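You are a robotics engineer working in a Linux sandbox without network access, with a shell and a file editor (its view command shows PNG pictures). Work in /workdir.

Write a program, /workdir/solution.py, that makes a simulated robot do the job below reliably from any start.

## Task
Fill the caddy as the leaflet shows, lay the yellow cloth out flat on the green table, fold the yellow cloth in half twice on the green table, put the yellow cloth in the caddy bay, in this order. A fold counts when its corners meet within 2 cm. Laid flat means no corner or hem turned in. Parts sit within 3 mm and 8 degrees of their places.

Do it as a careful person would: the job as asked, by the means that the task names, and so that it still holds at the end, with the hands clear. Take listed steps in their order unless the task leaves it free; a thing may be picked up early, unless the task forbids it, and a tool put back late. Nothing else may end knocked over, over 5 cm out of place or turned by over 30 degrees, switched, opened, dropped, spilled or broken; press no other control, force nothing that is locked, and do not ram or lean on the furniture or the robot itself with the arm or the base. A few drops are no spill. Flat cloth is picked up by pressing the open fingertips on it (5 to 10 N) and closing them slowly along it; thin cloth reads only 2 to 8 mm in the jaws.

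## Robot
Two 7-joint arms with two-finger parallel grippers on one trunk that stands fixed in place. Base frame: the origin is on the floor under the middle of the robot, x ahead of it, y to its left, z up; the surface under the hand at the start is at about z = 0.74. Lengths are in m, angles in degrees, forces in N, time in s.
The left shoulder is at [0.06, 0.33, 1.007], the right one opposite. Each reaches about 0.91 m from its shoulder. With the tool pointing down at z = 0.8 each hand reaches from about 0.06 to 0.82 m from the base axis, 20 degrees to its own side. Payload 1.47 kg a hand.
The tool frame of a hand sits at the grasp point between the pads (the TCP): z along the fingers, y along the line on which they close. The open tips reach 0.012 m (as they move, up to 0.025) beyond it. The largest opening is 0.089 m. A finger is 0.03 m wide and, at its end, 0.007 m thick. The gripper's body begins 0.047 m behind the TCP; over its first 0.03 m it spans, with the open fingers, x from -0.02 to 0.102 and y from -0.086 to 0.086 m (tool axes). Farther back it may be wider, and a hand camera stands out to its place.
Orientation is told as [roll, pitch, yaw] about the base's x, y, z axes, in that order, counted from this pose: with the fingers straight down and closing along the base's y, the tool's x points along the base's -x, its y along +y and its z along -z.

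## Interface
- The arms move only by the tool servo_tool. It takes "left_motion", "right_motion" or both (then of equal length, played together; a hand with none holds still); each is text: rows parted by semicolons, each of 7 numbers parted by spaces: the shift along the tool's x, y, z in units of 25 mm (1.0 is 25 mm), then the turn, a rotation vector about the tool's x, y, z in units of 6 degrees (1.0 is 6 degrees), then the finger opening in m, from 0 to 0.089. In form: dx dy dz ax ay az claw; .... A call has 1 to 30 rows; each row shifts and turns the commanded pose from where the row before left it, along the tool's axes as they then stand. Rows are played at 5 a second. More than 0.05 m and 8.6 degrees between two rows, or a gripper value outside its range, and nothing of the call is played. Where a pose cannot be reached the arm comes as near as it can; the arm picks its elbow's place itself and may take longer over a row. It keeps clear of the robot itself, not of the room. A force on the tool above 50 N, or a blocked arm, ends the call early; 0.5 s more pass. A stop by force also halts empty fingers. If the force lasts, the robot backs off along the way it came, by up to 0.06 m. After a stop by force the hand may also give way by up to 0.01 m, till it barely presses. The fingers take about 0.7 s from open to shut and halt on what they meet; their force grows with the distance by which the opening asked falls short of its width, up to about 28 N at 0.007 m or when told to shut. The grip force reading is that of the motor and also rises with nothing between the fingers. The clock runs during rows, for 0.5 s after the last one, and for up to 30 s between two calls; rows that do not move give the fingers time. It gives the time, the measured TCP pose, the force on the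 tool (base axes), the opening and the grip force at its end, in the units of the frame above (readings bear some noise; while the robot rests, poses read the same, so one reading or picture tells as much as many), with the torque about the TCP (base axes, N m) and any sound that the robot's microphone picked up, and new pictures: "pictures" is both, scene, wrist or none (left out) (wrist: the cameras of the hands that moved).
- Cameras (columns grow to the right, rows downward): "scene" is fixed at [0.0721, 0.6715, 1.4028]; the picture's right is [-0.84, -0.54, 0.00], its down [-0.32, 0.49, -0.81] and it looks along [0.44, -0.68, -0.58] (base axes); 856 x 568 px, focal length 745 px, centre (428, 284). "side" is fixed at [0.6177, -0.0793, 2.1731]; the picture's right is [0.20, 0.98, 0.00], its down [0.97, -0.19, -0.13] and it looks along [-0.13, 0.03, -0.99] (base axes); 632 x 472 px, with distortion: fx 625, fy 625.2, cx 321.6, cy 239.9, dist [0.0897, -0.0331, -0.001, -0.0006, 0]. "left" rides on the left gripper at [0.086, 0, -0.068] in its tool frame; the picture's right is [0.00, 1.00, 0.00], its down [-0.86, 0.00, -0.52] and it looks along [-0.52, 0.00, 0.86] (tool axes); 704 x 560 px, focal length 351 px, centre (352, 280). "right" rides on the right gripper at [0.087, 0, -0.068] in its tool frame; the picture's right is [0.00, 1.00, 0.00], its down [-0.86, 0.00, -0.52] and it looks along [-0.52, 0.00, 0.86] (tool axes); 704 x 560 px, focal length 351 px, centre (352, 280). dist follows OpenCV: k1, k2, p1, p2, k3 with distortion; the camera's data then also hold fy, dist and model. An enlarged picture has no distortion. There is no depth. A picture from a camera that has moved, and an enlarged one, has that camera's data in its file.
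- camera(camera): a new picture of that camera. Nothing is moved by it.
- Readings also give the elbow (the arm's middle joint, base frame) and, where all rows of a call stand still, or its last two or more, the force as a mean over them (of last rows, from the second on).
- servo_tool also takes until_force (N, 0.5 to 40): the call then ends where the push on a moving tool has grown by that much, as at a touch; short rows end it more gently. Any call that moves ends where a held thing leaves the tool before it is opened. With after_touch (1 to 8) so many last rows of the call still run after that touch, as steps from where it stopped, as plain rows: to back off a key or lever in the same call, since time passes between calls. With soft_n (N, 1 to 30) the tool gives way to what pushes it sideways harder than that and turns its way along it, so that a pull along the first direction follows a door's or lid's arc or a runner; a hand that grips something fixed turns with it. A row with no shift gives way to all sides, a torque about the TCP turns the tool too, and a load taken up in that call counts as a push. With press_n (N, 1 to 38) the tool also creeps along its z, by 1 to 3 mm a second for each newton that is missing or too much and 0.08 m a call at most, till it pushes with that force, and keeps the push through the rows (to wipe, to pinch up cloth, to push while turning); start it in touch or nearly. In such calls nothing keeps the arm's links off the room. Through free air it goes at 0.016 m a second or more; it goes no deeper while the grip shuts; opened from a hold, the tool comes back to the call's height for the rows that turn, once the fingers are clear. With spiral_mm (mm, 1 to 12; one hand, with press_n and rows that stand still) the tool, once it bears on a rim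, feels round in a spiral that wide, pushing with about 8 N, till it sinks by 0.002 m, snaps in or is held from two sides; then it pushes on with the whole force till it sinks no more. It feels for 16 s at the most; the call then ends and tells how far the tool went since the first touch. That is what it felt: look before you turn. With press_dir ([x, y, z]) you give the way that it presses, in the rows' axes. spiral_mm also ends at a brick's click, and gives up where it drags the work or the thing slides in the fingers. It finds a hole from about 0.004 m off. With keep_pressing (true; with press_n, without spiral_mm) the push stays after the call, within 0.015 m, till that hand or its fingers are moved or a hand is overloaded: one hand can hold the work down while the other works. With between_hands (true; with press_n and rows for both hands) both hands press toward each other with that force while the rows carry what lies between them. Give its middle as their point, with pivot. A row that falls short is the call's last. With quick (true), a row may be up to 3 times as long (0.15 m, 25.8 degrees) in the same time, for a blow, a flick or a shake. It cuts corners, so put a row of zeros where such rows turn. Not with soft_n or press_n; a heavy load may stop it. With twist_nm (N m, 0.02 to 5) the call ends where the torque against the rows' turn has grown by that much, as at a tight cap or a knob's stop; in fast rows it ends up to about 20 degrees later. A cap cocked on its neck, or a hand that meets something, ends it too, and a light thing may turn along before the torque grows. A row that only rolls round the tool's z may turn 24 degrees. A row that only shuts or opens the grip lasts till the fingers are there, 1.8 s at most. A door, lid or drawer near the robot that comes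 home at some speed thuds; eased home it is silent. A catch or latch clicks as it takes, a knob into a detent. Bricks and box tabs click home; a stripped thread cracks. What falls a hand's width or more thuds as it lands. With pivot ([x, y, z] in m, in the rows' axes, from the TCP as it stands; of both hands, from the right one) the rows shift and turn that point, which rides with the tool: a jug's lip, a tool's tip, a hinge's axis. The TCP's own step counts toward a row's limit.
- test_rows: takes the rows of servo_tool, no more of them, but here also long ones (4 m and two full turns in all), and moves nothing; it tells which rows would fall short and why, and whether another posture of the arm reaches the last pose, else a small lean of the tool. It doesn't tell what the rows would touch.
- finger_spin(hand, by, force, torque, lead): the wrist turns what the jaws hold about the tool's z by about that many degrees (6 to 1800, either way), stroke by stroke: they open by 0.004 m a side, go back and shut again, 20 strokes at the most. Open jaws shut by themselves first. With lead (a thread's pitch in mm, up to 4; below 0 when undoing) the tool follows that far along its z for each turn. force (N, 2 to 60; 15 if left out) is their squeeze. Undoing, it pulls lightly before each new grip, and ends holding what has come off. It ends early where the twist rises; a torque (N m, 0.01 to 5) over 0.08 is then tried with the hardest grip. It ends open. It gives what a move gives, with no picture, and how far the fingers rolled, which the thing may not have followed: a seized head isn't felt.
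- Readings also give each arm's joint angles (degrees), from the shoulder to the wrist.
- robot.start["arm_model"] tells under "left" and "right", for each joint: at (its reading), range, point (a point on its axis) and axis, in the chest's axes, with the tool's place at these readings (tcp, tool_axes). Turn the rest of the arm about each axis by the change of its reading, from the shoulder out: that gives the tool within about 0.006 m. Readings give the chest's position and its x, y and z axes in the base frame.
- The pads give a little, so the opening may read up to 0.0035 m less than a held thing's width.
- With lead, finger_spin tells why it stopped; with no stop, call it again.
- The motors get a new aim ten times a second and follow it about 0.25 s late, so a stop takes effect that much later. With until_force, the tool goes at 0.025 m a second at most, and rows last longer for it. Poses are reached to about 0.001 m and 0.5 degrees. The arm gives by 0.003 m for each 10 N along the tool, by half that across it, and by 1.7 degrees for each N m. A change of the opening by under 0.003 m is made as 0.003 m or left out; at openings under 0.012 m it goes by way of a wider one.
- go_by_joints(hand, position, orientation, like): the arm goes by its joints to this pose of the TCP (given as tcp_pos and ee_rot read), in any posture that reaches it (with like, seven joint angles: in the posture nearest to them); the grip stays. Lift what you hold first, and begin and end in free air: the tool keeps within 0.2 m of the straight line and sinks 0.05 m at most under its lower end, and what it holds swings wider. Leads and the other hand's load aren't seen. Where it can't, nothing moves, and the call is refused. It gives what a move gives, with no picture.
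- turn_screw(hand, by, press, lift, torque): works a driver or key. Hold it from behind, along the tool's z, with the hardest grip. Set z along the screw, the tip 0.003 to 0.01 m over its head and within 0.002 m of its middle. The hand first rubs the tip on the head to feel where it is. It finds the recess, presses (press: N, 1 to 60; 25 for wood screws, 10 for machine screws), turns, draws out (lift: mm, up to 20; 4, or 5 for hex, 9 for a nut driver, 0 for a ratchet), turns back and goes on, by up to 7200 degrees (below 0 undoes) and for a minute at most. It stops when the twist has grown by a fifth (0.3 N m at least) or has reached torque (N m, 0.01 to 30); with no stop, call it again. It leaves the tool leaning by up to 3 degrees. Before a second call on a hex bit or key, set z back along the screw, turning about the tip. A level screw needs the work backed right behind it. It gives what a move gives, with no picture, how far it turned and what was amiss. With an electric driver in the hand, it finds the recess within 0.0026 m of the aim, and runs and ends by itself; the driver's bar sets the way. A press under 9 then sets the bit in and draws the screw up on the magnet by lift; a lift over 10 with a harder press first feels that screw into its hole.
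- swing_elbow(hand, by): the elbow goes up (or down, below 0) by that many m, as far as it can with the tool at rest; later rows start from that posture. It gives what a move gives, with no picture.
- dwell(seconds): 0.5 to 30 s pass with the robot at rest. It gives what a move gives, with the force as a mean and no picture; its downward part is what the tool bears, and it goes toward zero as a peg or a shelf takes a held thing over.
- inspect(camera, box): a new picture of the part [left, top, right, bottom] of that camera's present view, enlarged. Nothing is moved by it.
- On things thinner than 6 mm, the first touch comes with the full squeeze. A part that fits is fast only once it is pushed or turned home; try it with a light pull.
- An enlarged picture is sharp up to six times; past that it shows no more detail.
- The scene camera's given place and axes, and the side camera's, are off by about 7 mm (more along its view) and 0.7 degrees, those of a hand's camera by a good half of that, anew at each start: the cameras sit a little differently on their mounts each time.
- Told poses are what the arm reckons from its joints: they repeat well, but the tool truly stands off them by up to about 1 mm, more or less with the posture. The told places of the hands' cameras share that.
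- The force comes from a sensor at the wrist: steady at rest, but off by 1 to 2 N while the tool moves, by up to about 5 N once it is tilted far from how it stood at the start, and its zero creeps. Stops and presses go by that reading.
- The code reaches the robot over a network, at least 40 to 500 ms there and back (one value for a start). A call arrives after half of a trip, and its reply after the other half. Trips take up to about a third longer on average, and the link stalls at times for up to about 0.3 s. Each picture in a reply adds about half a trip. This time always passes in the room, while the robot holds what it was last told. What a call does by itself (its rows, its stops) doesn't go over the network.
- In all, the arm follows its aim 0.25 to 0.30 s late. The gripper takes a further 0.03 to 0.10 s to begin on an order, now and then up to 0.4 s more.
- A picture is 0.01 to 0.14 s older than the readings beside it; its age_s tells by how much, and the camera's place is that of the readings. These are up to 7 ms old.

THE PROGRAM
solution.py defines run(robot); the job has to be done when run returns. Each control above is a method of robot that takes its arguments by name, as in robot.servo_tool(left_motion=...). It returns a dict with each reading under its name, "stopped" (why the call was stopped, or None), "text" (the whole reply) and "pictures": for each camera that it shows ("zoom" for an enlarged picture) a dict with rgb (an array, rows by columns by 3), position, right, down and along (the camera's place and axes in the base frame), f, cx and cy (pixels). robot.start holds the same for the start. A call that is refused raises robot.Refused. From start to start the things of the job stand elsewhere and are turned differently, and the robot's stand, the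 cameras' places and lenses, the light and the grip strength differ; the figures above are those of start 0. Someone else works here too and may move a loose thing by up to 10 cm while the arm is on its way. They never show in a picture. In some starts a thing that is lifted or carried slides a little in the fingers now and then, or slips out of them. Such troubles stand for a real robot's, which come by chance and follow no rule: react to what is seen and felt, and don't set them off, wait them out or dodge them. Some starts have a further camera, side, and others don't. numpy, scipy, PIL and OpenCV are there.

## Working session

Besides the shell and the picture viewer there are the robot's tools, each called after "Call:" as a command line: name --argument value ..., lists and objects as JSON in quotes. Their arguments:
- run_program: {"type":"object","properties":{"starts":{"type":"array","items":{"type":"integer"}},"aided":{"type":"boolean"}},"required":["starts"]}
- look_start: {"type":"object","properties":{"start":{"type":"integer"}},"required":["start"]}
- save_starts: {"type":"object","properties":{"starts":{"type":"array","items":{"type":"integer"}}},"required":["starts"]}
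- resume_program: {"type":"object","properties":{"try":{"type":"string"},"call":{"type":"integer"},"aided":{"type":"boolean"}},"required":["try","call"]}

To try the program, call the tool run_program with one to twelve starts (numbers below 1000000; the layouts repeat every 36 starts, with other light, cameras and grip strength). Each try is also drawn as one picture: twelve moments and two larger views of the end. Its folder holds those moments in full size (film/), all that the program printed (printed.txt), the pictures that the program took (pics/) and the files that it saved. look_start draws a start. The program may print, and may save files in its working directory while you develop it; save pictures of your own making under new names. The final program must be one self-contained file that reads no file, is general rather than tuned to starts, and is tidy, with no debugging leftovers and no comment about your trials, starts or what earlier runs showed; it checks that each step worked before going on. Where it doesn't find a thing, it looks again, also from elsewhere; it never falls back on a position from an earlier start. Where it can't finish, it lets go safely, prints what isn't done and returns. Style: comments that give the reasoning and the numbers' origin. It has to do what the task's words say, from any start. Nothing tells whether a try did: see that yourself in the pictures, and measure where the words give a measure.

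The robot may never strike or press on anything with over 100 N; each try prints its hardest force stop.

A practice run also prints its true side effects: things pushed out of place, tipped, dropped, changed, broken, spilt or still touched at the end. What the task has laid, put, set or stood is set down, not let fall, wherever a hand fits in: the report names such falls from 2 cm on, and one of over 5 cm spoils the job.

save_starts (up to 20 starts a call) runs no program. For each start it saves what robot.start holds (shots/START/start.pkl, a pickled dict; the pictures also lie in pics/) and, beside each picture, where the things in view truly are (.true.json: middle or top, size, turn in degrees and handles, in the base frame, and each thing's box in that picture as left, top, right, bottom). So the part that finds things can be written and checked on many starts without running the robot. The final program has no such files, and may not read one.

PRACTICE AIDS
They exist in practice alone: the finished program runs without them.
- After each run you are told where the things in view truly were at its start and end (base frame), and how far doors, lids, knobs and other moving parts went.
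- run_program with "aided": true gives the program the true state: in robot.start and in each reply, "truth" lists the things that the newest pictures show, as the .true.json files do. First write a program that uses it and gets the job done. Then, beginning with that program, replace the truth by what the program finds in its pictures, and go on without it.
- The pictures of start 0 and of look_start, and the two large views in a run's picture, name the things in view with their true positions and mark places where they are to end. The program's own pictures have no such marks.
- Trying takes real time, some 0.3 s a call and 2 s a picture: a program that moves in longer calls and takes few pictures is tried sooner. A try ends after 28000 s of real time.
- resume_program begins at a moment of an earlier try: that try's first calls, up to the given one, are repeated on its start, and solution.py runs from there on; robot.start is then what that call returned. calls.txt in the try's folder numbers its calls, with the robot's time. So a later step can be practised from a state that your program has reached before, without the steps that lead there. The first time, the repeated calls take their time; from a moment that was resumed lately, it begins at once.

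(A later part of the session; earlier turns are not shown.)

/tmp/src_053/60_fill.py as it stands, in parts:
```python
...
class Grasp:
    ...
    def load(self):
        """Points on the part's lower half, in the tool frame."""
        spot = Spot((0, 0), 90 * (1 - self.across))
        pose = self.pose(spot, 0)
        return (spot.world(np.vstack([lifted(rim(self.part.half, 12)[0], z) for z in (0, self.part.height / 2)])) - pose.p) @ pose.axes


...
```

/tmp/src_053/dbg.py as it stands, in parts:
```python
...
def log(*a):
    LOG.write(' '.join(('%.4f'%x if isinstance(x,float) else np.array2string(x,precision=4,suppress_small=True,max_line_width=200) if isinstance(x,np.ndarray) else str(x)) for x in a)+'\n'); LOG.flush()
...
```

View /workdir/v/a.png

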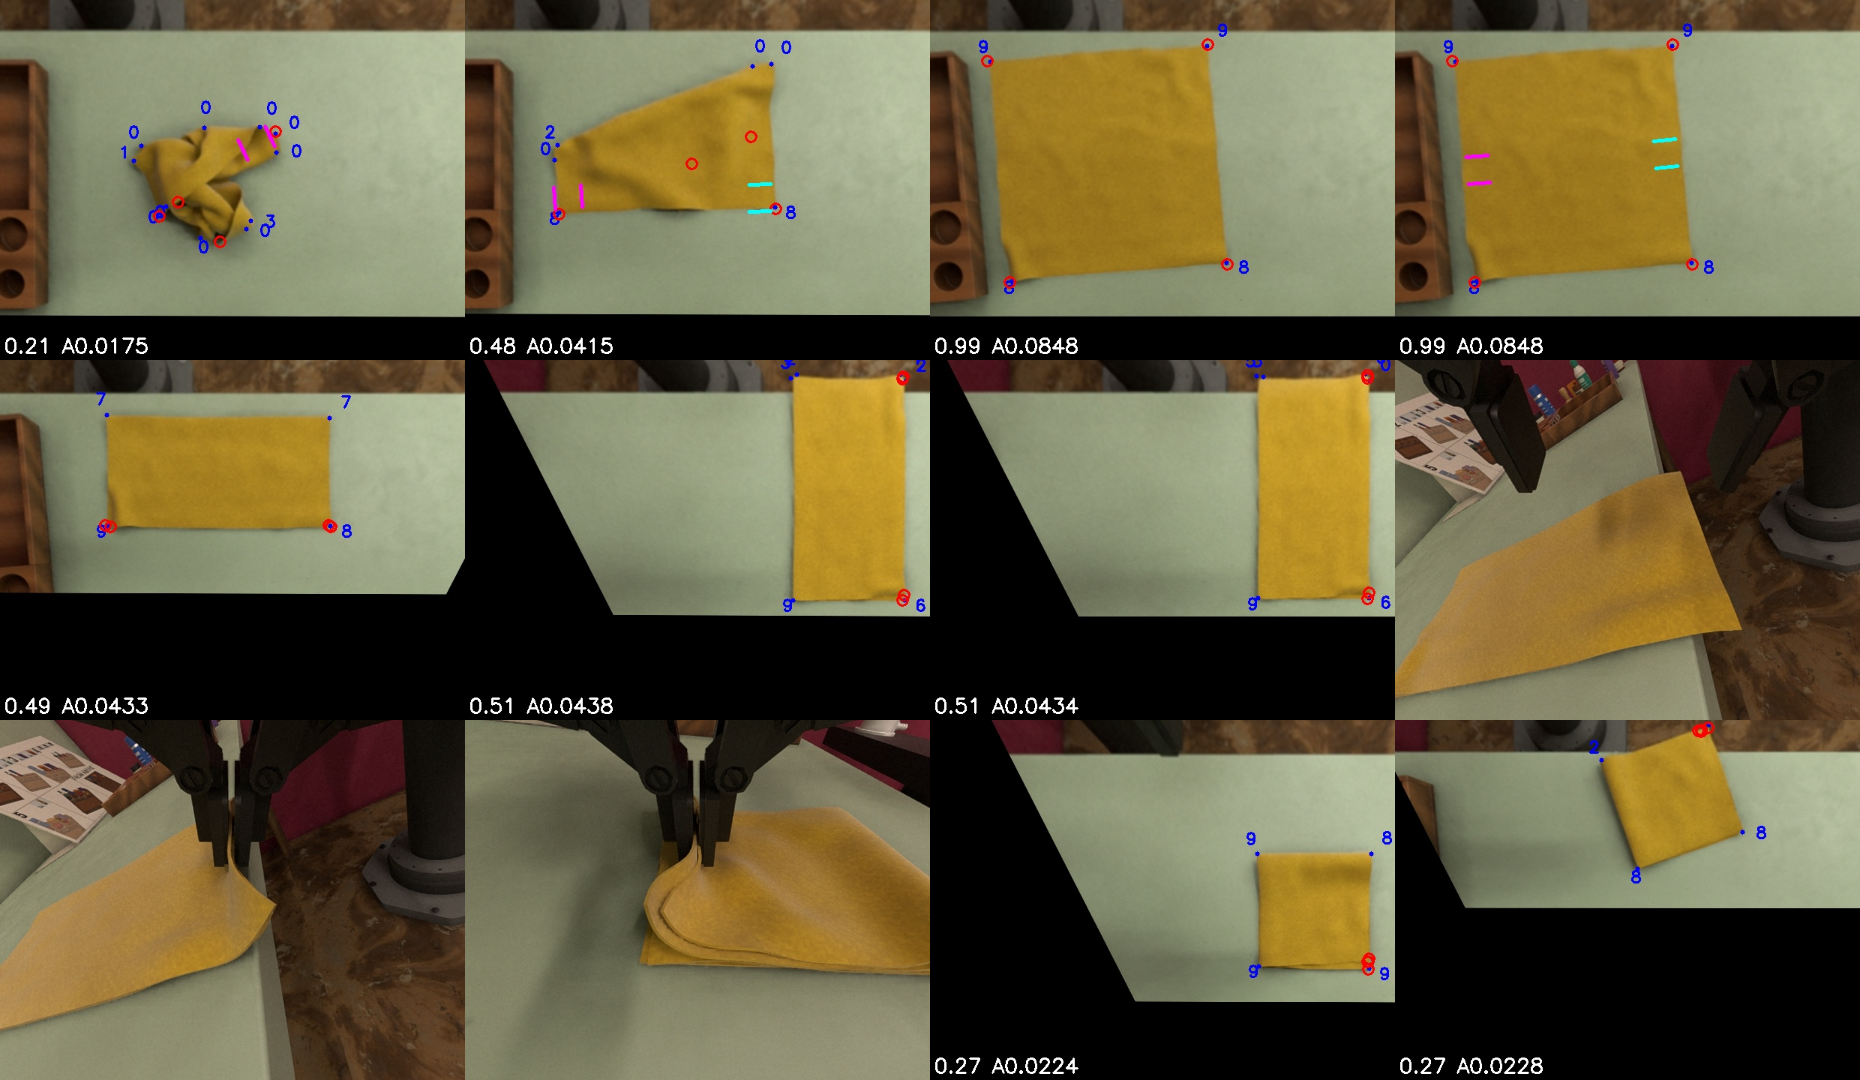

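```bash
cd /workdir; python3 -c "
import cv2,glob,numpy as np
ims=[]
for s in (31,22,1,0,29,16):
    for t in ('flat','fold'):
        f=sorted(glob.glob('runs/054_start%d/d*_%s.jpg'%(s,t)))[0]; im=cv2.imread(f); cv2.putText(im,str(s),(500,470),0,1,(255,255,255),2); ims.append(cv2.resize(im,(465,360)))
cv2.imwrite('v/a.png',np.vstack([np.hstack(ims[i:i+4]) for i in range(0,len(ims),4)]))"
cat > /tmp/stage2.py <<'E'
import glob,re,sys,numpy as np
for lg in sorted(sum((glob.glob('runs/%s*/log.txt'%r) for r in sys.argv[1:]),[])):
    row=''
    for l in open(lg):
        if l.startswith('   LACK') and row: row+=' M%.0f'%(1000*float(l.split()[-1]))
        if '[[' not in l or not(l.startswith('STATE') or l.startswith('  C ')): continue
        c=np.array(eval(l[l.index('[['):l.index(']]')+2])); w=l.split()
        if ' i [[' in l:
            m=c.mean(0); ix={n:int(np.argmax((c-m)[:,:2]@d)) for n,d in dict(D=(-1,-1),C=(1,-1),B=(-1,1),A=(1,1)).items()}   # roles: top to bottom B A C D
            if 'F1' in row: print(row)
            row=lg[5:-8].replace('_start','/').ljust(7)+' z'+','.join('%2.0f'%(1000*(c[ix[n],2]-.741)) for n in 'BACD'); seen=set()
        elif row and w[1] in('F1','F2','BAY','before','shut','laid'):
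            d=lambda a,b:1000*(c[ix[a]]-c[ix[b]])
            if w[1] in seen: continue
            if w[1]=='F1': seen.add('F1'); row+=' F1 D-C %+3.0f,%+3.0f,%+3.0f B-A %+3.0f,%+3.0f,%+3.0f'%(d('D','C')[0],-d('D','C')[1],d('D','C')[2],d('B','A')[0],d('B','A')[1],d('B','A')[2])
            elif w[1] in('F2','BAY'):
                seen.add(w[1]); f=(lambda v:'%+3.0f,%+3.0f,%2.0f'%(v[1],v[0],v[2])) if w[1]=='F2' else (lambda v:'%+3.0f,%+3.0f,%2.0f'%(v[0],-v[1],v[2]))
                row+=' |%s C %s A %s B %s|'%(w[1],f(d('C','D')),f(d('A','D')),f(d('B','D')))
    if 'F1' in row: print(row)
E
python3 /tmp/stage2.py 054
```

```text
054/0   z 0, 0, 8, 3 F1 D-C  -1, -3,-17 B-A  -1, +2, +0 |F2 C  +2, +2, 5 A  -1,+11,10 B  -1, +9,11| M0
054/1   z 2, 8,19, 0 F1 D-C  +7,+13,-16 B-A  +2, -1,-15 |F2 C  +1, +0, 4 A  +3, +5, 6 B  -1, -2, 8| M8
054/16  z 5, 4,10, 0 F1 D-C  +4, -1,-12 B-A  -4, +0, -3 |F2 C  +1, +0, 2 A  +0,+11, 6 B  -3, -2,13| M10 |BAY C  +0, -0, 2 A  -1, -0, 8 B  +0,-15,13| M12
054/2   z 0, 0,10, 0 F1 D-C  +4, -6,-11 B-A  -5, +4, +1 |F2 C  -2, +6, 7 A  -1,+11, 8 B  -4, +9, 9| M0 |BAY C  -1, +1, 8 A  +4, -3,10 B  +3, -7,11|
054/21  z 0, 8, 0, 0 F1 D-C  -3, +3, -2 B-A  +0, -4, -4 |F2 C  +1, -2, 1 A  +1, +5, 0 B  -1, -1, 4| M8 |BAY C  -1, -1, 2 A  +0, -2, 3 B  +1,-12, 6| M9
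054/22  z 0,13,16, 6 F1 D-C +11, +1,-21 B-A  +1, +5,-10 |F2 C  +3, +1, 2 A  -1, +3, 2 B  -3, +4, 4| M0 |BAY C  +2, -2, 3 A  -3, -4, 4 B  -3, -8, 7| M6
054/29  z 0,10,11, 0 F1 D-C  +4, +3,-13 B-A  -1, +3,-10 |F2 C  -5, -2,12 A  +0,+10,17 B  -5, +7,18| M0 |BAY C  +4, -2, 5 A  +0, +2, 5 B  -2, -4, 9| M7
054/31  z 0, 0, 7, 5 F1 D-C -22,-17,-27 B-A  -4, +3, -1
054/32  z 0, 0, 0, 0 F1 D-C  -2, +7, -2 B-A  -2, -3, -1 |F2 C  +1, -4, 1 A  +0,+10, 5 B  -1, +0, 7| M10 |BAY C  +2, -3, 1 A  +1, +1, 9 B  +2,-14, 9| M14
054/35  z 3, 1, 5, 0 F1 D-C  +1, +5, -8 B-A  -2, -4, -3 |F2 C  +1, -3, 2 A  +1, +9, 2 B  +0, -1, 7| M10 |BAY C  +0, -3, 2 A  +1, -0, 3 B  +4,-15, 8| M12
```

View /workdir/v/a.png

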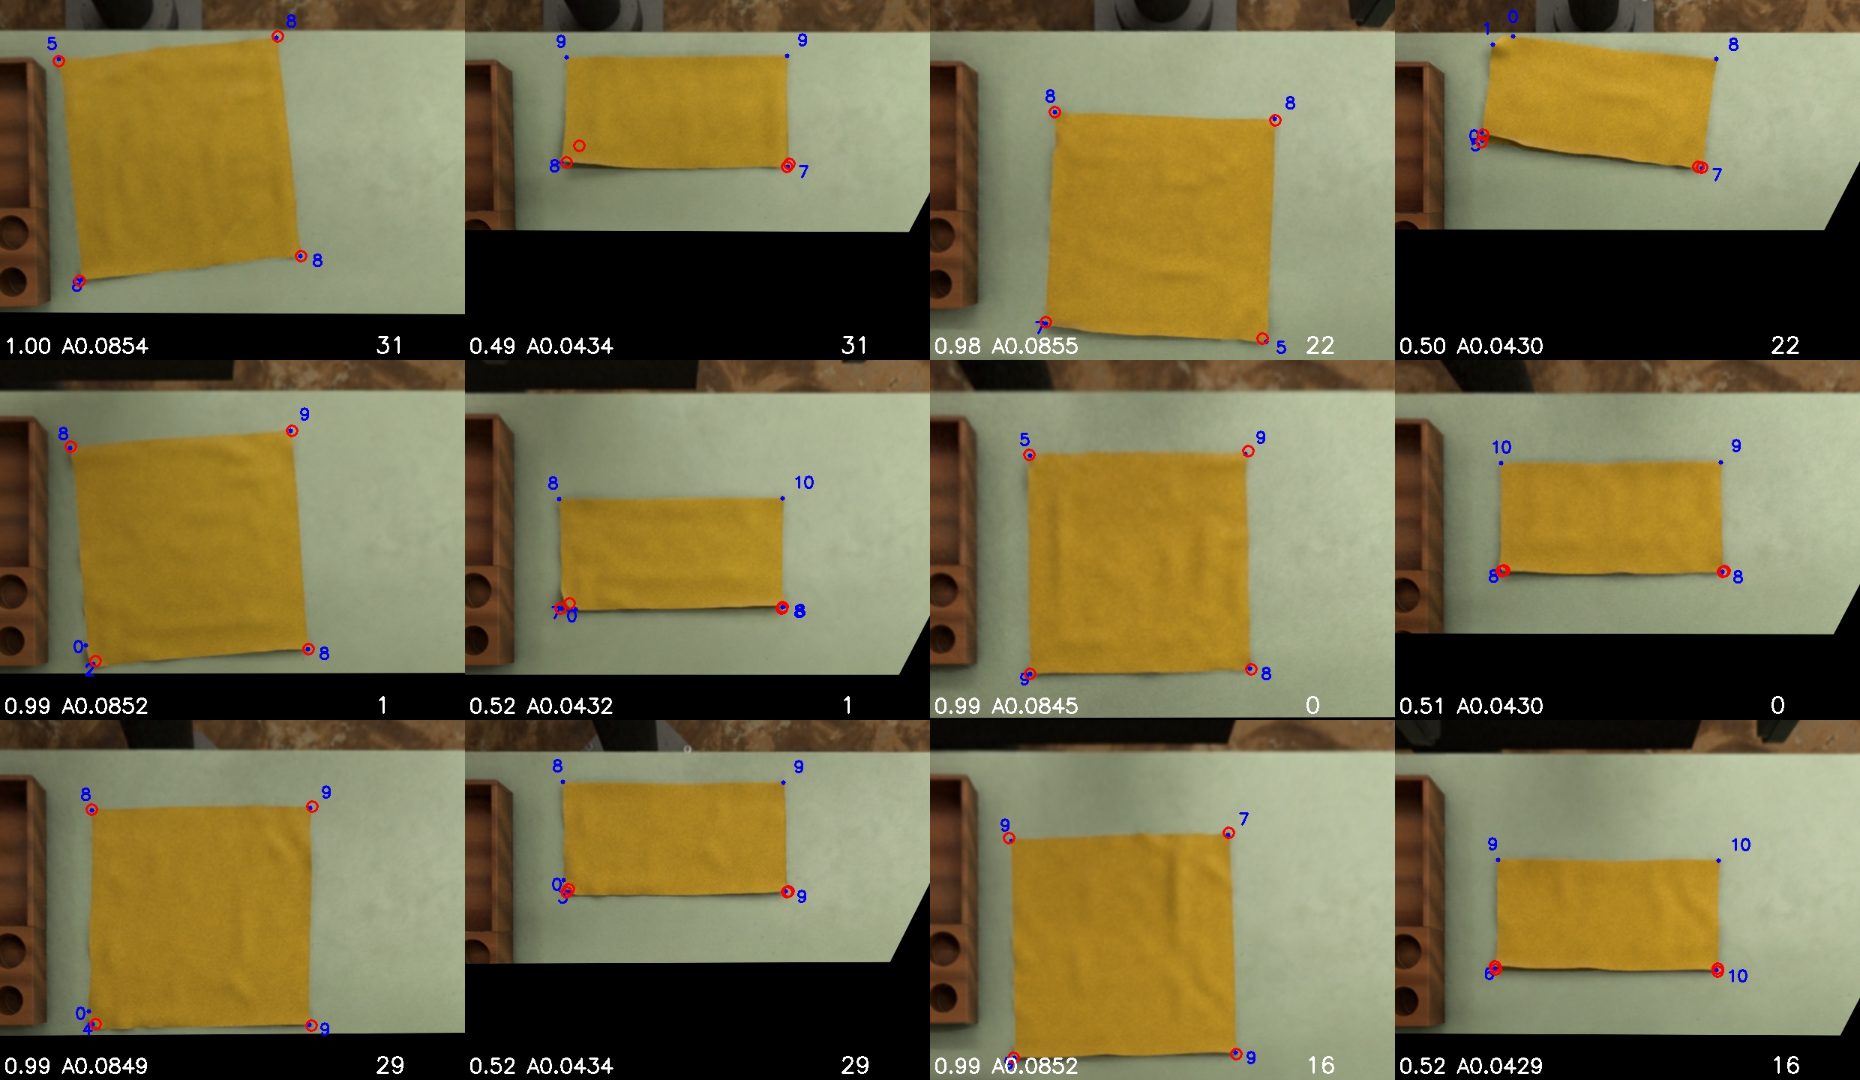

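```bash
cd /workdir; python3 -c "
import cv2,glob,numpy as np
ims=[]
for s in (5,14):
    for f in sorted(glob.glob('runs/054_start%d/d*.jpg'%s))[:12]:
        im=cv2.imread(f); cv2.putText(im,str(s)+f.split('_')[-1][:-4],(400,470),0,1,(255,255,255),2); ims.append(cv2.resize(im,(372,288)))
while len(ims)%5: ims.append(ims[0]*0)
cv2.imwrite('v/a.png',np.vstack([np.hstack(ims[i:i+5]) for i in range(0,len(ims),5)]))"; grep -h "TROUBLE\|EDGES\|STRETCH\|LAID" runs/054_start5/log.txt runs/054_start14/log.txt | cut -c1-260
```

```text
   EDGES []
   EDGES [('3.32', [0.45, 0.38], [0.53, 0.13], '*'), ('2.55', [0.63, 0.47], [0.45, 0.38], ''), ('1.26', [0.59, 0.17], [0.66, 0.43], ''), ('1.05', [0.56, 0.14], [0.66, 0.43], '')]
   STRETCH 0.2135 0.2271
   LAID [0.0024, 0.002] [array([ 0.20017433, -0.09965038]), array([22.55910885, 16.19043148])] [np.True_, np.True_] 0.2050 0.3150
   EDGES [('4.20', [0.72, 0.39], [0.42, 0.39], '*'), ('4.01', [0.42, 0.39], [0.44, 0.09], ''), ('3.66', [0.72, 0.13], [0.72, 0.39], ''), ('3.62', [0.44, 0.09], [0.72, 0.13], '')]
   LAID [0.0024, 0.0032] [array([0.00034907, 0.09999939]), array([22.9419635, 16.4423529])] [np.True_, np.True_] 0.2050 0.3150
   EDGES [('3.91', [0.74, 0.41], [0.46, 0.36], '*'), ('3.84', [0.46, 0.36], [0.54, 0.07], ''), ('2.37', [0.72, 0.14], [0.74, 0.41], ''), ('2.01', [0.73, 0.14], [0.74, 0.41], ''), ('1.99', [0.75, 0.16], [0.74, 0.41], ''), ('1.79', [0.54, 0.07], [0.73, 0.14], ''
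   LAID [0.0027, 0.002] [array([-0.10279088, -0.39929171]), array([22.68331686, 16.43215506])] [np.True_, np.True_] 0.2050 0.3150
   EDGES [('4.09', [0.71, 0.43], [0.43, 0.36], '*'), ('4.03', [0.43, 0.36], [0.51, 0.07], ''), ('3.97', [0.51, 0.07], [0.79, 0.16], ''), ('3.81', [0.79, 0.16], [0.71, 0.43], '')]
   LAID [0.0027, 0.0027] [array([0., 0.]), array([22.48229807, 16.34163854])] [np.True_, np.True_] 0.2050 0.3150
   EDGES [('3.70', [0.7, 0.4], [0.43, 0.39], '*'), ('3.61', [0.43, 0.39], [0.48, 0.1], ''), ('3.31', [0.69, 0.13], [0.7, 0.4], ''), ('2.36', [0.67, 0.13], [0.7, 0.4], '')]
   EDGES []
   EDGES [('2.76', [0.34, 0.43], [0.47, 0.15], '*'), ('2.02', [0.34, 0.43], [0.5, 0.16], ''), ('1.61', [0.5, 0.15], [0.53, 0.43], ''), ('1.50', [0.5, 0.16], [0.53, 0.43], '')]
   STRETCH 0.2477 0.2927
   LAID [0.0024, 0.0043] [array([0.19965104, 0.20034795]), array([23.65606521, 21.25715585])] [np.True_, np.True_] 0.2300 0.3150
   EDGES [('2.10', [0.69, 0.22], [0.67, 0.52], '*'), ('2.08', [0.69, 0.21], [0.67, 0.52], ''), ('2.05', [0.48, 0.28], [0.69, 0.21], ''), ('2.04', [0.61, 0.55], [0.48, 0.28], ''), ('1.97', [0.48, 0.28], [0.67, 0.2], ''), ('1.96', [0.59, 0.54], [0.48, 0.28], '')
   STRETCH 0.2543 0.2788
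   LAID [0.0036, 0.0036] [array([-0.1989525 ,  0.30069509]), array([23.65188978, 21.4441932 ])] [np.False_, np.True_] 0.2300 0.3150
   EDGES [('1.29', [0.68, 0.21], [0.69, 0.5], '*'), ('1.19', [0.66, 0.19], [0.69, 0.5], ''), ('1.09', [0.51, 0.29], [0.68, 0.21], ''), ('0.87', [0.68, 0.21], [0.67, 0.52], '')]
   STRETCH 0.2399 0.2541
   LAID [0.0036, 0.0024] [array([0.00034907, 0.1999997 ]), array([23.96822767, 21.66846435])] [np.False_, np.False_] 0.2300 0.3150
   EDGES [('1.90', [0.51, 0.46], [0.53, 0.27], '*'), ('1.79', [0.51, 0.46], [0.55, 0.26], ''), ('1.68', [0.68, 0.21], [0.69, 0.46], ''), ('1.27', [0.68, 0.21], [0.65, 0.51], '')]
   STRETCH 0.1579 0.3724
   LAID [0.0028, 0.002] [array([0.10034851, 0.09965022]), array([23.60949282, 21.41950803])] [np.True_, np.True_] 0.2300 0.3150
   EDGES []
   EDGES [('1.81', [0.31, 0.38], [0.47, 0.16], ''), ('1.62', [0.31, 0.38], [0.49, 0.16], ''), ('0.95', [0.49, 0.16], [0.65, 0.36], '*'), ('0.59', [0.47, 0.16], [0.65, 0.36], ''), ('0.41', [0.49, 0.16], [0.63, 0.37], ''), ('0.31', [0.47, 0.16], [0.63, 0.37], ''
   STRETCH 0.1728 0.3741
   LAID [0.0008, 0.0032] [array([ 0.09999939, -0.00034907]), array([23.8011421 , 21.88152435])] [np.True_, np.True_] 0.2300 0.3150
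   EDGES [('2.19', [0.46, 0.36], [0.34, 0.19], '*'), ('1.93', [0.65, 0.28], [0.46, 0.36], ''), ('1.71', [0.66, 0.26], [0.46, 0.36], ''), ('1.31', [0.44, 0.12], [0.64, 0.16], ''), ('1.22', [0.43, 0.13], [0.64, 0.16], ''), ('0.69', [0.44, 0.12], [0.66, 0.2], '')
   STRETCH 0.1481 0.2198
   LAID [0.0028, 0.0032] [array([-0.19912957, -0.50034628]), array([23.46099105, 21.74327113])] [np.True_, np.False_] 0.2300 0.3150
   EDGES [('2.92', [0.66, 0.47], [0.39, 0.39], '*'), ('2.01', [0.66, 0.47], [0.4, 0.41], ''), ('1.90', [0.69, 0.22], [0.66, 0.47], ''), ('1.83', [0.43, 0.25], [0.69, 0.22], ''), ('1.44', [0.69, 0.24], [0.66, 0.47], ''), ('0.93', [0.43, 0.25], [0.69, 0.24], '')
   STRETCH 0.2150 0.2182
   LAID [0.0024, 0.0032] [array([ 0.10000127, -0.49999949]), array([23.46674638, 21.55627933])] [np.False_, np.True_] 0.2300 0.3150
```

View /workdir/v/a.png

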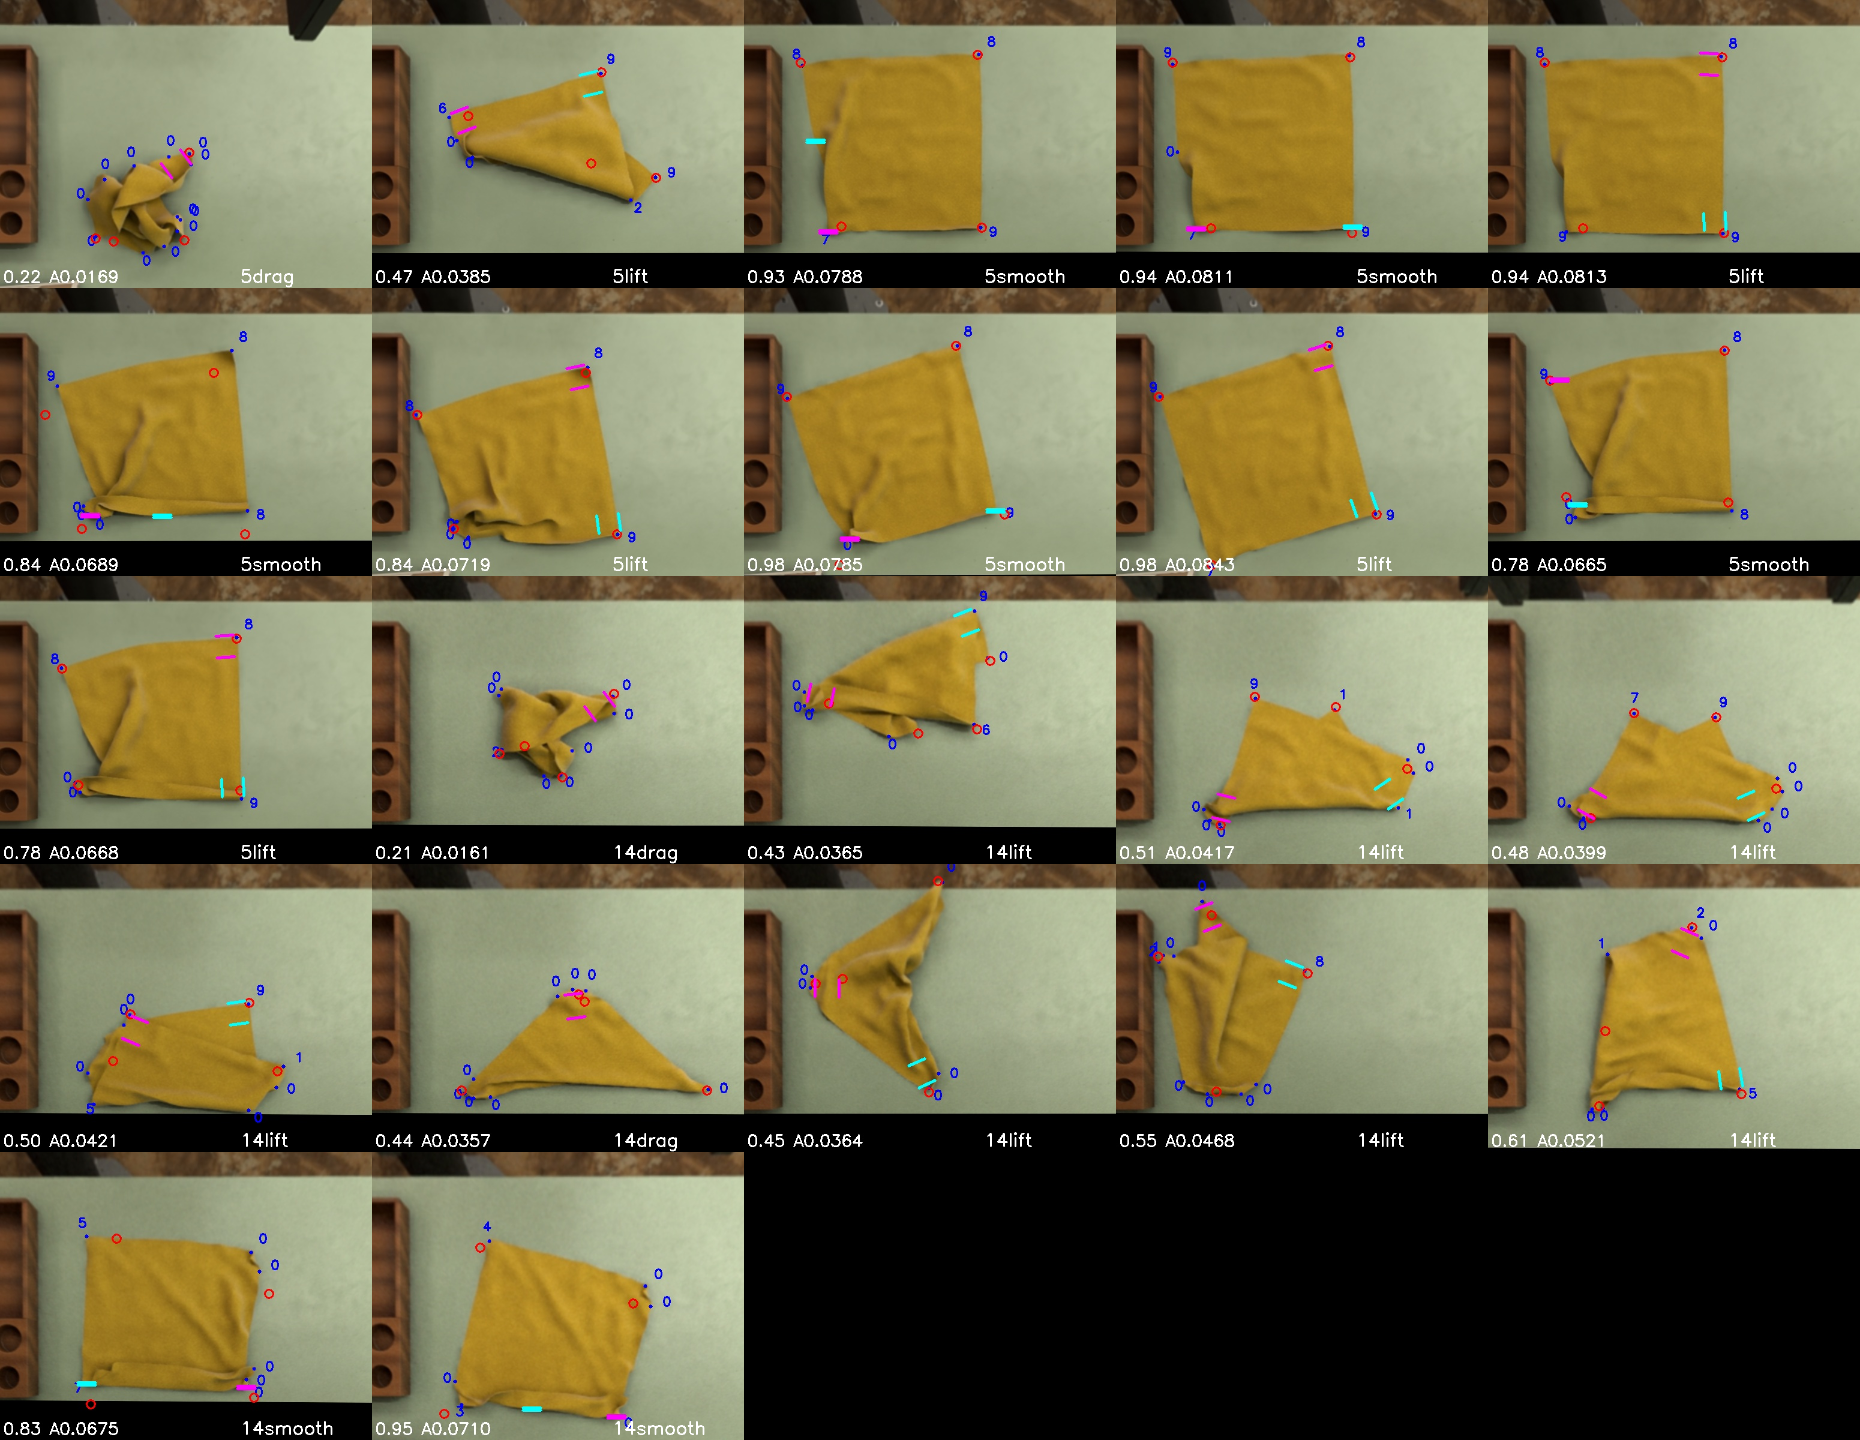

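```bash
cd /workdir; head -20 runs/053_start73/printed.txt | cut -c1-220; sed -n '86,100p;176,196p' runs/053_start73/calls.txt | cut -c1-420
```

```text
 174 s: lace pack: stopped (right hand): the held thing left the tool; the commanded pose is now the measured one
 209 s: lace pack: it was not found
 232 s: lace pack: it was not found
 256 s: lace pack: it was not found
 281 s: lace pack: it was not found
 337 s: brown jar: stopped in row 2 (right hand): the arm was blocked (forearm on something outside); the commanded pose is now the measured one
 467 s: lace pack: it was not found
 489 s: lace pack: it was not found
 511 s: lace pack: it was not found
 534 s: lace pack: it was not found
 557 s: lace pack: it was not found
 557 s: 7 of 8 parts are in the caddy
2972 s: it did not come to lie flat
2972 s: it did not come to lie flat
2972 s: it did not come to lie flat
2972 s: it did not come to lie flat
2972 s: it did not come to lie flat
2972 s: it did not come to lie flat
2972 s: it did not come to lie flat
2972 s: it did not come to lie flat
86 161.1 s go_by_joints
87 161.5 s camera
88 165.0 s servo_tool
89 166.4 s servo_tool
90 168.2 s servo_tool
91 170.2 s servo_tool
92 171.6 s servo_tool
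93 174.4 s go_by_joints
94 176.2 s servo_tool
95 177.8 s servo_tool
96 183.5 s go_by_joints
97 184.9 s servo_tool
98 185.4 s camera
99 187.8 s go_by_joints
100 189.7 s servo_tool
176 321.7 s servo_tool
177 322.1 s camera
178 324.2 s go_by_joints
179 325.6 s servo_tool
180 326.1 s camera
181 329.2 s servo_tool
182 331.2 s servo_tool
183 333.0 s servo_tool
184 335.1 s servo_tool
185 336.7 s servo_tool
186 338.0 s go_by_joints
187 339.6 s servo_tool
188 342.6 s servo_tool
189 344.2 s servo_tool
190 345.8 s servo_tool
191 347.4 s servo_tool
192 349.4 s go_by_joints
193 350.7 s servo_tool
194 351.2 s camera
195 353.6 s go_by_joints
196 355.0 s servo_tool
```

```bash
cd /workdir; cat src/40_parts.py | sed -n 1,140p
```

```text
# ---------------------------------------------------------------- the parts

class Part:
    """A part's model, measured in enlarged pictures. It stands on its foot, which has the
    given half size (one number is a radius). The piece in its own colour is given as rings
    (height, radius) or is the whole box. The fingers grip it at one of these widths, their
    tips going so far below its top (the deepest bite first); its hole is so deep."""

    def __init__(self, height, half, widths, bites, depth, rings=None):
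        self.height, self.half, self.widths, self.bites, self.depth = height, half, widths, bites, depth
        self.box = rings is None
        if self.box:
            self.shape = np.array([(x * half[0], y * half[1], z) for x in (-1, 1) for y in (-1, 1) for z in (0, height)])
        else:
            self.shape = np.vstack([lifted(rim((r,), 24)[0], z) for z, r in rings])


LID = ((0.032, 0.0205), (0.049, 0.0205), (0.050, 0.0195))
PARTS = {
    "spray can": Part(0.122, (0.019,), (0.038,), (0.054, 0.048), 0.026, ((0.093, 0.018), (0.119, 0.018), (0.122, 0.016))),
    "cleaner bottle": Part(0.112, (0.017,), (0.034,), (0.058, 0.050), 0.026, ((0.092, 0.0105), (0.110, 0.0105), (0.112, 0.0085))),
    "lace pack": Part(0.072, (0.011, 0.022), (0.022, 0.044), (0.034, 0.026, 0.018), 0.026),
    "suede pack": Part(0.060, (0.013, 0.019), (0.026, 0.038), (0.026, 0.020, 0.014), 0.026),
    "red jar": Part(0.050, (0.0205,), (0.041,), (0.024, 0.018), 0.020, LID),
    "brown jar": Part(0.050, (0.0205,), (0.041,), (0.024, 0.018), 0.020, LID),
    "black jar": Part(0.050, (0.0205,), (0.041,), (0.024, 0.018), 0.020, LID),
    "dauber": Part(0.070, (0.0145,), (0.022,), (0.030, 0.022, 0.016), 0.020,
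                   ((0.016, 0.0145), (0.030, 0.0145), (0.064, 0.011), (0.068, 0.009), (0.070, 0.005))),
}
# The leaflet's steps 2 to 5. Within a step the order is free; the hole farthest from the
# right shoulder comes first, so that the hand need not lean over a filled one.
STEPS = (("cleaner bottle", "spray can"), ("suede pack", "lace pack"), ("black jar", "brown jar", "red jar"), ("dauber",))


class Spot:
    """Where a part stands: the middle of its foot, and its turn."""

    def __init__(self, xy, angle=0.0, z=TABLE):
        self.xy, self.angle, self.z = np.array(xy[:2], float), float(angle), float(z)

    def world(self, points):
        return lifted(self.xy + turned(points[:, :2], self.angle), self.z + points[:, 2])


# The share of its outline that agrees with a picture's edges is over 0.65 for a part seen from
# close by, and mostly over 0.45 from afar; other things of its colour come up to 0.57.
LIKELY, SURE = 0.42, 0.62
AROUND = towards(np.arange(0, 360, 12)).T


def patches(mask, least=40):
    """The outlines of a mask's patches that the picture shows whole."""
    mask = cv2.morphologyEx(mask.astype(np.uint8), cv2.MORPH_OPEN, np.ones((3, 3)))
    for outline in cv2.findContours(mask, cv2.RETR_EXTERNAL, cv2.CHAIN_APPROX_SIMPLE)[0]:
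        points = outline[:, 0]
        if cv2.contourArea(outline) > least and points.min() > 0 and np.all(points.max(0) < np.array(mask.shape[::-1]) - 1):
            yield outline


def fit_patch(view, outline, shape_at, guesses):
    """Fits a convex shape to a patch, by how far each reaches in thirty directions of the
    picture. Gives the misfit (m) and the best values for shape_at."""
    seen = (outline[:, 0] @ AROUND.T).max(0) + 0.5
    pixel_size = view.pixel_size(shape_at(guesses[0]).mean(0))

    def misses(values):
        return ((view.pixel(shape_at(values)) @ AROUND.T).max(0) - seen) * pixel_size

    guess = min(guesses, key=lambda g: np.abs(misses(g)).mean())
    if np.abs(misses(guess)).mean() > 0.012:
        return np.inf, guess
    fit = least_squares(misses, guess, loss="soft_l1", f_scale=0.001, x_scale=0.001, max_nfev=10)
    return np.abs(fit.fun).mean(), fit.x


def fit_edges(view, mask, shape_at, values, reaches):
    """Moves a convex shape onto the sharpest edges near its outline; shadows and highlights,
    which spoil patches of colour, have soft edges. Gives the share of the outline that
    agrees and the values for shape_at."""
    for reach in reaches:
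        corners = view.pixel(shape_at(values))
        pixel_size = view.pixel_size(shape_at(values).mean(0))
        hull = cv2.convexHull(corners.astype(np.float32), returnPoints=False)[:, 0]
        first, second = hull, np.roll(hull, -1)
        sides = corners[second] - corners[first]
        lengths = np.linalg.norm(sides, axis=1)
        along = (np.arange(60) + 0.5) * lengths.sum() / 60
        side = np.searchsorted(np.cumsum(lengths), along)
        share = 1 - ((np.cumsum(lengths)[side] - along) / lengths[side])[:, None]
        normals = sides[side, ::-1] * (1, -1) / lengths[side, None]

        def points_at(v):
            pixels = view.pixel(shape_at(v))
            return pixels[first[side]] * (1 - share) + pixels[second[side]] * share

        offsets = np.arange(-reach / pixel_size - 1, reach / pixel_size + 1, 0.25)
        across = points_at(values)[:, None] + offsets[:, None] * normals[:, None]
        tones = [map_coordinates(view.image[..., c], [across[..., 1], across[..., 0]], order=1, mode="nearest") for c in range(3)]
        change = np.linalg.norm(gaussian_filter1d(np.log(np.array(tones) + 30), 2, axis=2, order=1), axis=0) * 4
        # An edge with the part's own colour just inside it goes before others.
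        own = sample(mask, across - 2 * normals[:, None]) > 0
        found, sharp = across[np.arange(60), (change * (1 + 2 * own)).argmax(1)], change.max(1) > 0.04
        if sharp.sum() < 20:
            return 0.0, values

        def misses(v):
            return (((points_at(v) - found) * normals).sum(1) * pixel_size)[sharp]

        def even(v):
            miss = misses(v)
            return miss - np.clip(np.median(miss), -pixel_size, pixel_size)     # blur grows or shrinks a shape evenly

        fit = least_squares(even, values, loss="cauchy", f_scale=max(0.0004, pixel_size / 2), x_scale=0.001, max_nfev=15)
        values = fit.x
    return np.sum(np.abs(fit.fun) < max(0.0006, 0.8 * pixel_size)) / 60, values


def has_colour(view, name, spot):
    """Whether the picture shows this part's colour on its top."""
    part = PARTS[name]
    top = part.shape[part.shape[:, 2] == part.height]
    pixels = view.pixel(spot.world(np.vstack([top * (k, k, 1) for k in (0.2, 0.4, 0.6, 0.8)])))
    colours = [sample(view.image[..., c], pixels) for c in range(3)]
    return not np.isnan(colours).any() and bool(colour_masks(np.median(colours, 1))[name])


def refit(view, name, spot, reaches=(0.004, 0.002)):
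    """The upright part's place, fitted to the edges near where it is thought to be, and how much of its outline agrees."""
    part = PARTS[name]
    # The angle is fitted in units that move a box's corner about as far as a shift does.
    spot_of = lambda v: Spot(v[:2], v[2] * 3000 if part.box else spot.angle, spot.z)
    guess = np.append(spot.xy, spot.angle / 3000) if part.box else spot.xy
    share, values = fit_edges(view, view.masks[name], lambda v: spot_of(v).world(part.shape), guess, reaches)
    return share * has_colour(view, name, spot_of(values)), spot_of(values)


def sightings(view, name, allowed):
    """The places in a picture where this part may stand upright on the table, as (share of
```

```bash
cd /workdir; ls runs/053_start73/pics | sed -n '40,130p' | tr '\n' ' '; ls runs/053_start73; python3 - <<'E'
import json,glob
for f in sorted(glob.glob('/workdir/runs/053_start73/pics/*right.json'),key=lambda p:int(p.split('/')[-1].split('_')[0])):
    n=int(f.split('/')[-1].split('_')[0])
    if 95<n<125 or 205<n<240:
        p=json.load(open(f)); print(n,[round(v,3) for v in p['position']],[round(v,2) for v in p['along']],[round(v,2) for v in p['right']])
E
```

```text
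043_right.png 047_right.json 047_right.png 049_right.json 049_right.png 060_right.json 060_right.png 065_right.json 065_right.png 069_right.json 069_right.png 071_right.json 071_right.png 080_right.json 080_right.png 085_right.json 085_right.png 089_right.json 089_right.png 091_right.json 091_right.png 1002_left.json 1002_left.png 1004_left.json 1004_left.png 100_right.json 100_right.png 1033_left.json 1033_left.png 1035_left.json 1035_left.png 1047_left.json 1047_left.png 1049_left.json 1049_left.png 104_right.json 104_right.png 1074_right.json 1074_right.png 1078_left.json 1078_left.png 107_right.json 107_right.png 1080_left.json 1080_left.png 109_right.json 109_right.png 1108_left.json 1108_left.png 1110_left.json 1110_left.png 1139_left.json 1139_left.png 1141_left.json 1141_left.png 1166_right.json 1166_right.png 1170_left.json 1170_left.png 1172_left.json 1172_left.png 1200_left.json 1200_left.png 1202_left.json 1202_left.png 1231_left.json 1231_left.png 1233_left.json 1233_left.png 123_right.json 123_right.png 1257_right.json 1257_right.png 1261_left.json 1261_left.png 1263_left.json 1263_left.png 126_right.json 126_right.png 128_right.json 128_right.png 1292_left.json 1292_left.png 1294_left.json 1294_left.png 131_right.json 131_right.png 1322_left.json 1322_left.png 1324_left.json 1324_left.png calls.txt
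film
film.png
pics
printed.txt
solution.py
100 [0.554, -0.028, 0.927] [0.0, 0.52, -0.86] [-1.0, -0.0, -0.0]
104 [0.554, -0.029, 0.932] [0.0, 0.52, -0.86] [-1.0, -0.0, -0.0]
107 [0.346, -0.14, 0.982] [-0.34, 0.39, -0.86] [-0.75, -0.66, 0.0]
109 [0.393, -0.194, 0.924] [-0.34, 0.39, -0.85] [-0.76, -0.65, 0.0]
123 [0.324, -0.115, 0.981] [0.34, -0.39, -0.85] [0.76, 0.65, 0.0]
207 [0.426, 0.238, 0.927] [0.4, -0.33, -0.86] [0.64, 0.77, 0.0]
212 [0.247, -0.169, 0.959] [0.48, -0.18, -0.86] [0.34, 0.94, -0.0]
215 [0.195, -0.149, 0.918] [0.34, -0.12, -0.93] [0.34, 0.94, -0.0]
230 [0.252, -0.161, 0.959] [0.33, -0.4, -0.86] [0.77, 0.64, -0.0]
233 [0.228, -0.131, 0.93] [0.12, -0.15, -0.98] [0.77, 0.64, -0.0]
```

```bash
cd /workdir; python3 -c "
import cv2,glob,numpy as np
ims=[cv2.resize(cv2.imread('runs/053_start73/pics/%s_right.png'%n),(528,420)) for n in ('104','107','109','123','126','128','131','212','215')]
cv2.imwrite('v/a.png',np.vstack([np.hstack(ims[i:i+3]) for i in range(0,len(ims),3)]))"; ls runs/053_start73/pics/*right.png | sed 's/.*pics.//; s/_right.png//' | sort -n | tr '\n' ' '; sed -n '60,100p' runs/053_start73/calls.txt | tr '\n' ';'
```

```text
000 003 009 011 014 016 019 035 038 040 043 047 049 060 065 069 071 080 085 089 091 100 104 107 109 123 126 128 131 133 135 138 140 142 144 147 149 151 153 156 158 160 162 165 167 169 171 174 176 178 180 182 185 187 190 194 203 207 212 215 230 233 242 247 251 254 263 267 270 274 282 287 290 292 294 296 298 300 302 305 307 309 311 313 315 317 319 322 324 326 328 330 332 334 336 338 341 343 345 347 349 351 353 355 357 360 362 365 383 412 434 463 495 528 559 622 684 839 937 998 1074 1166 1257 1349 1409 1501 60 112.8 s servo_tool;61 114.2 s servo_tool;62 116.5 s go_by_joints;63 117.0 s camera;64 120.8 s servo_tool;65 122.4 s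 servo_tool;66 124.2 s servo_tool;67 124.7 s camera;68 126.4 s servo_tool;69 129.9 s go_by_joints;70 130.3 s camera;71 132.2 s go_by_joints;72 132.7 s camera;73 136.1 s servo_tool;74 137.4 s servo_tool;75 139.2 s servo_tool;76 141.2 s servo_tool;77 142.5 s servo_tool;78 147.4 s go_by_joints;79 147.8 s camera;80 151.7 s servo_tool;81 153.3 s servo_tool;82 154.9 s servo_tool;83 155.4 s camera;84 158.8 s go_by_joints;85 159.3 s camera;86 161.1 s go_by_joints;87 161.5 s camera;88 165.0 s servo_tool;89 166.4 s servo_tool;90 168.2 s servo_tool;91 170.2 s servo_tool;92 171.6 s servo_tool;93 174.4 s go_by_joints;94 176.2 s servo_tool;95 177.8 s servo_tool;96 183.5 s go_by_joints;97 184.9 s servo_tool;98 185.4 s camera;99 187.8 s go_by_joints;100 189.7 s servo_tool;
```

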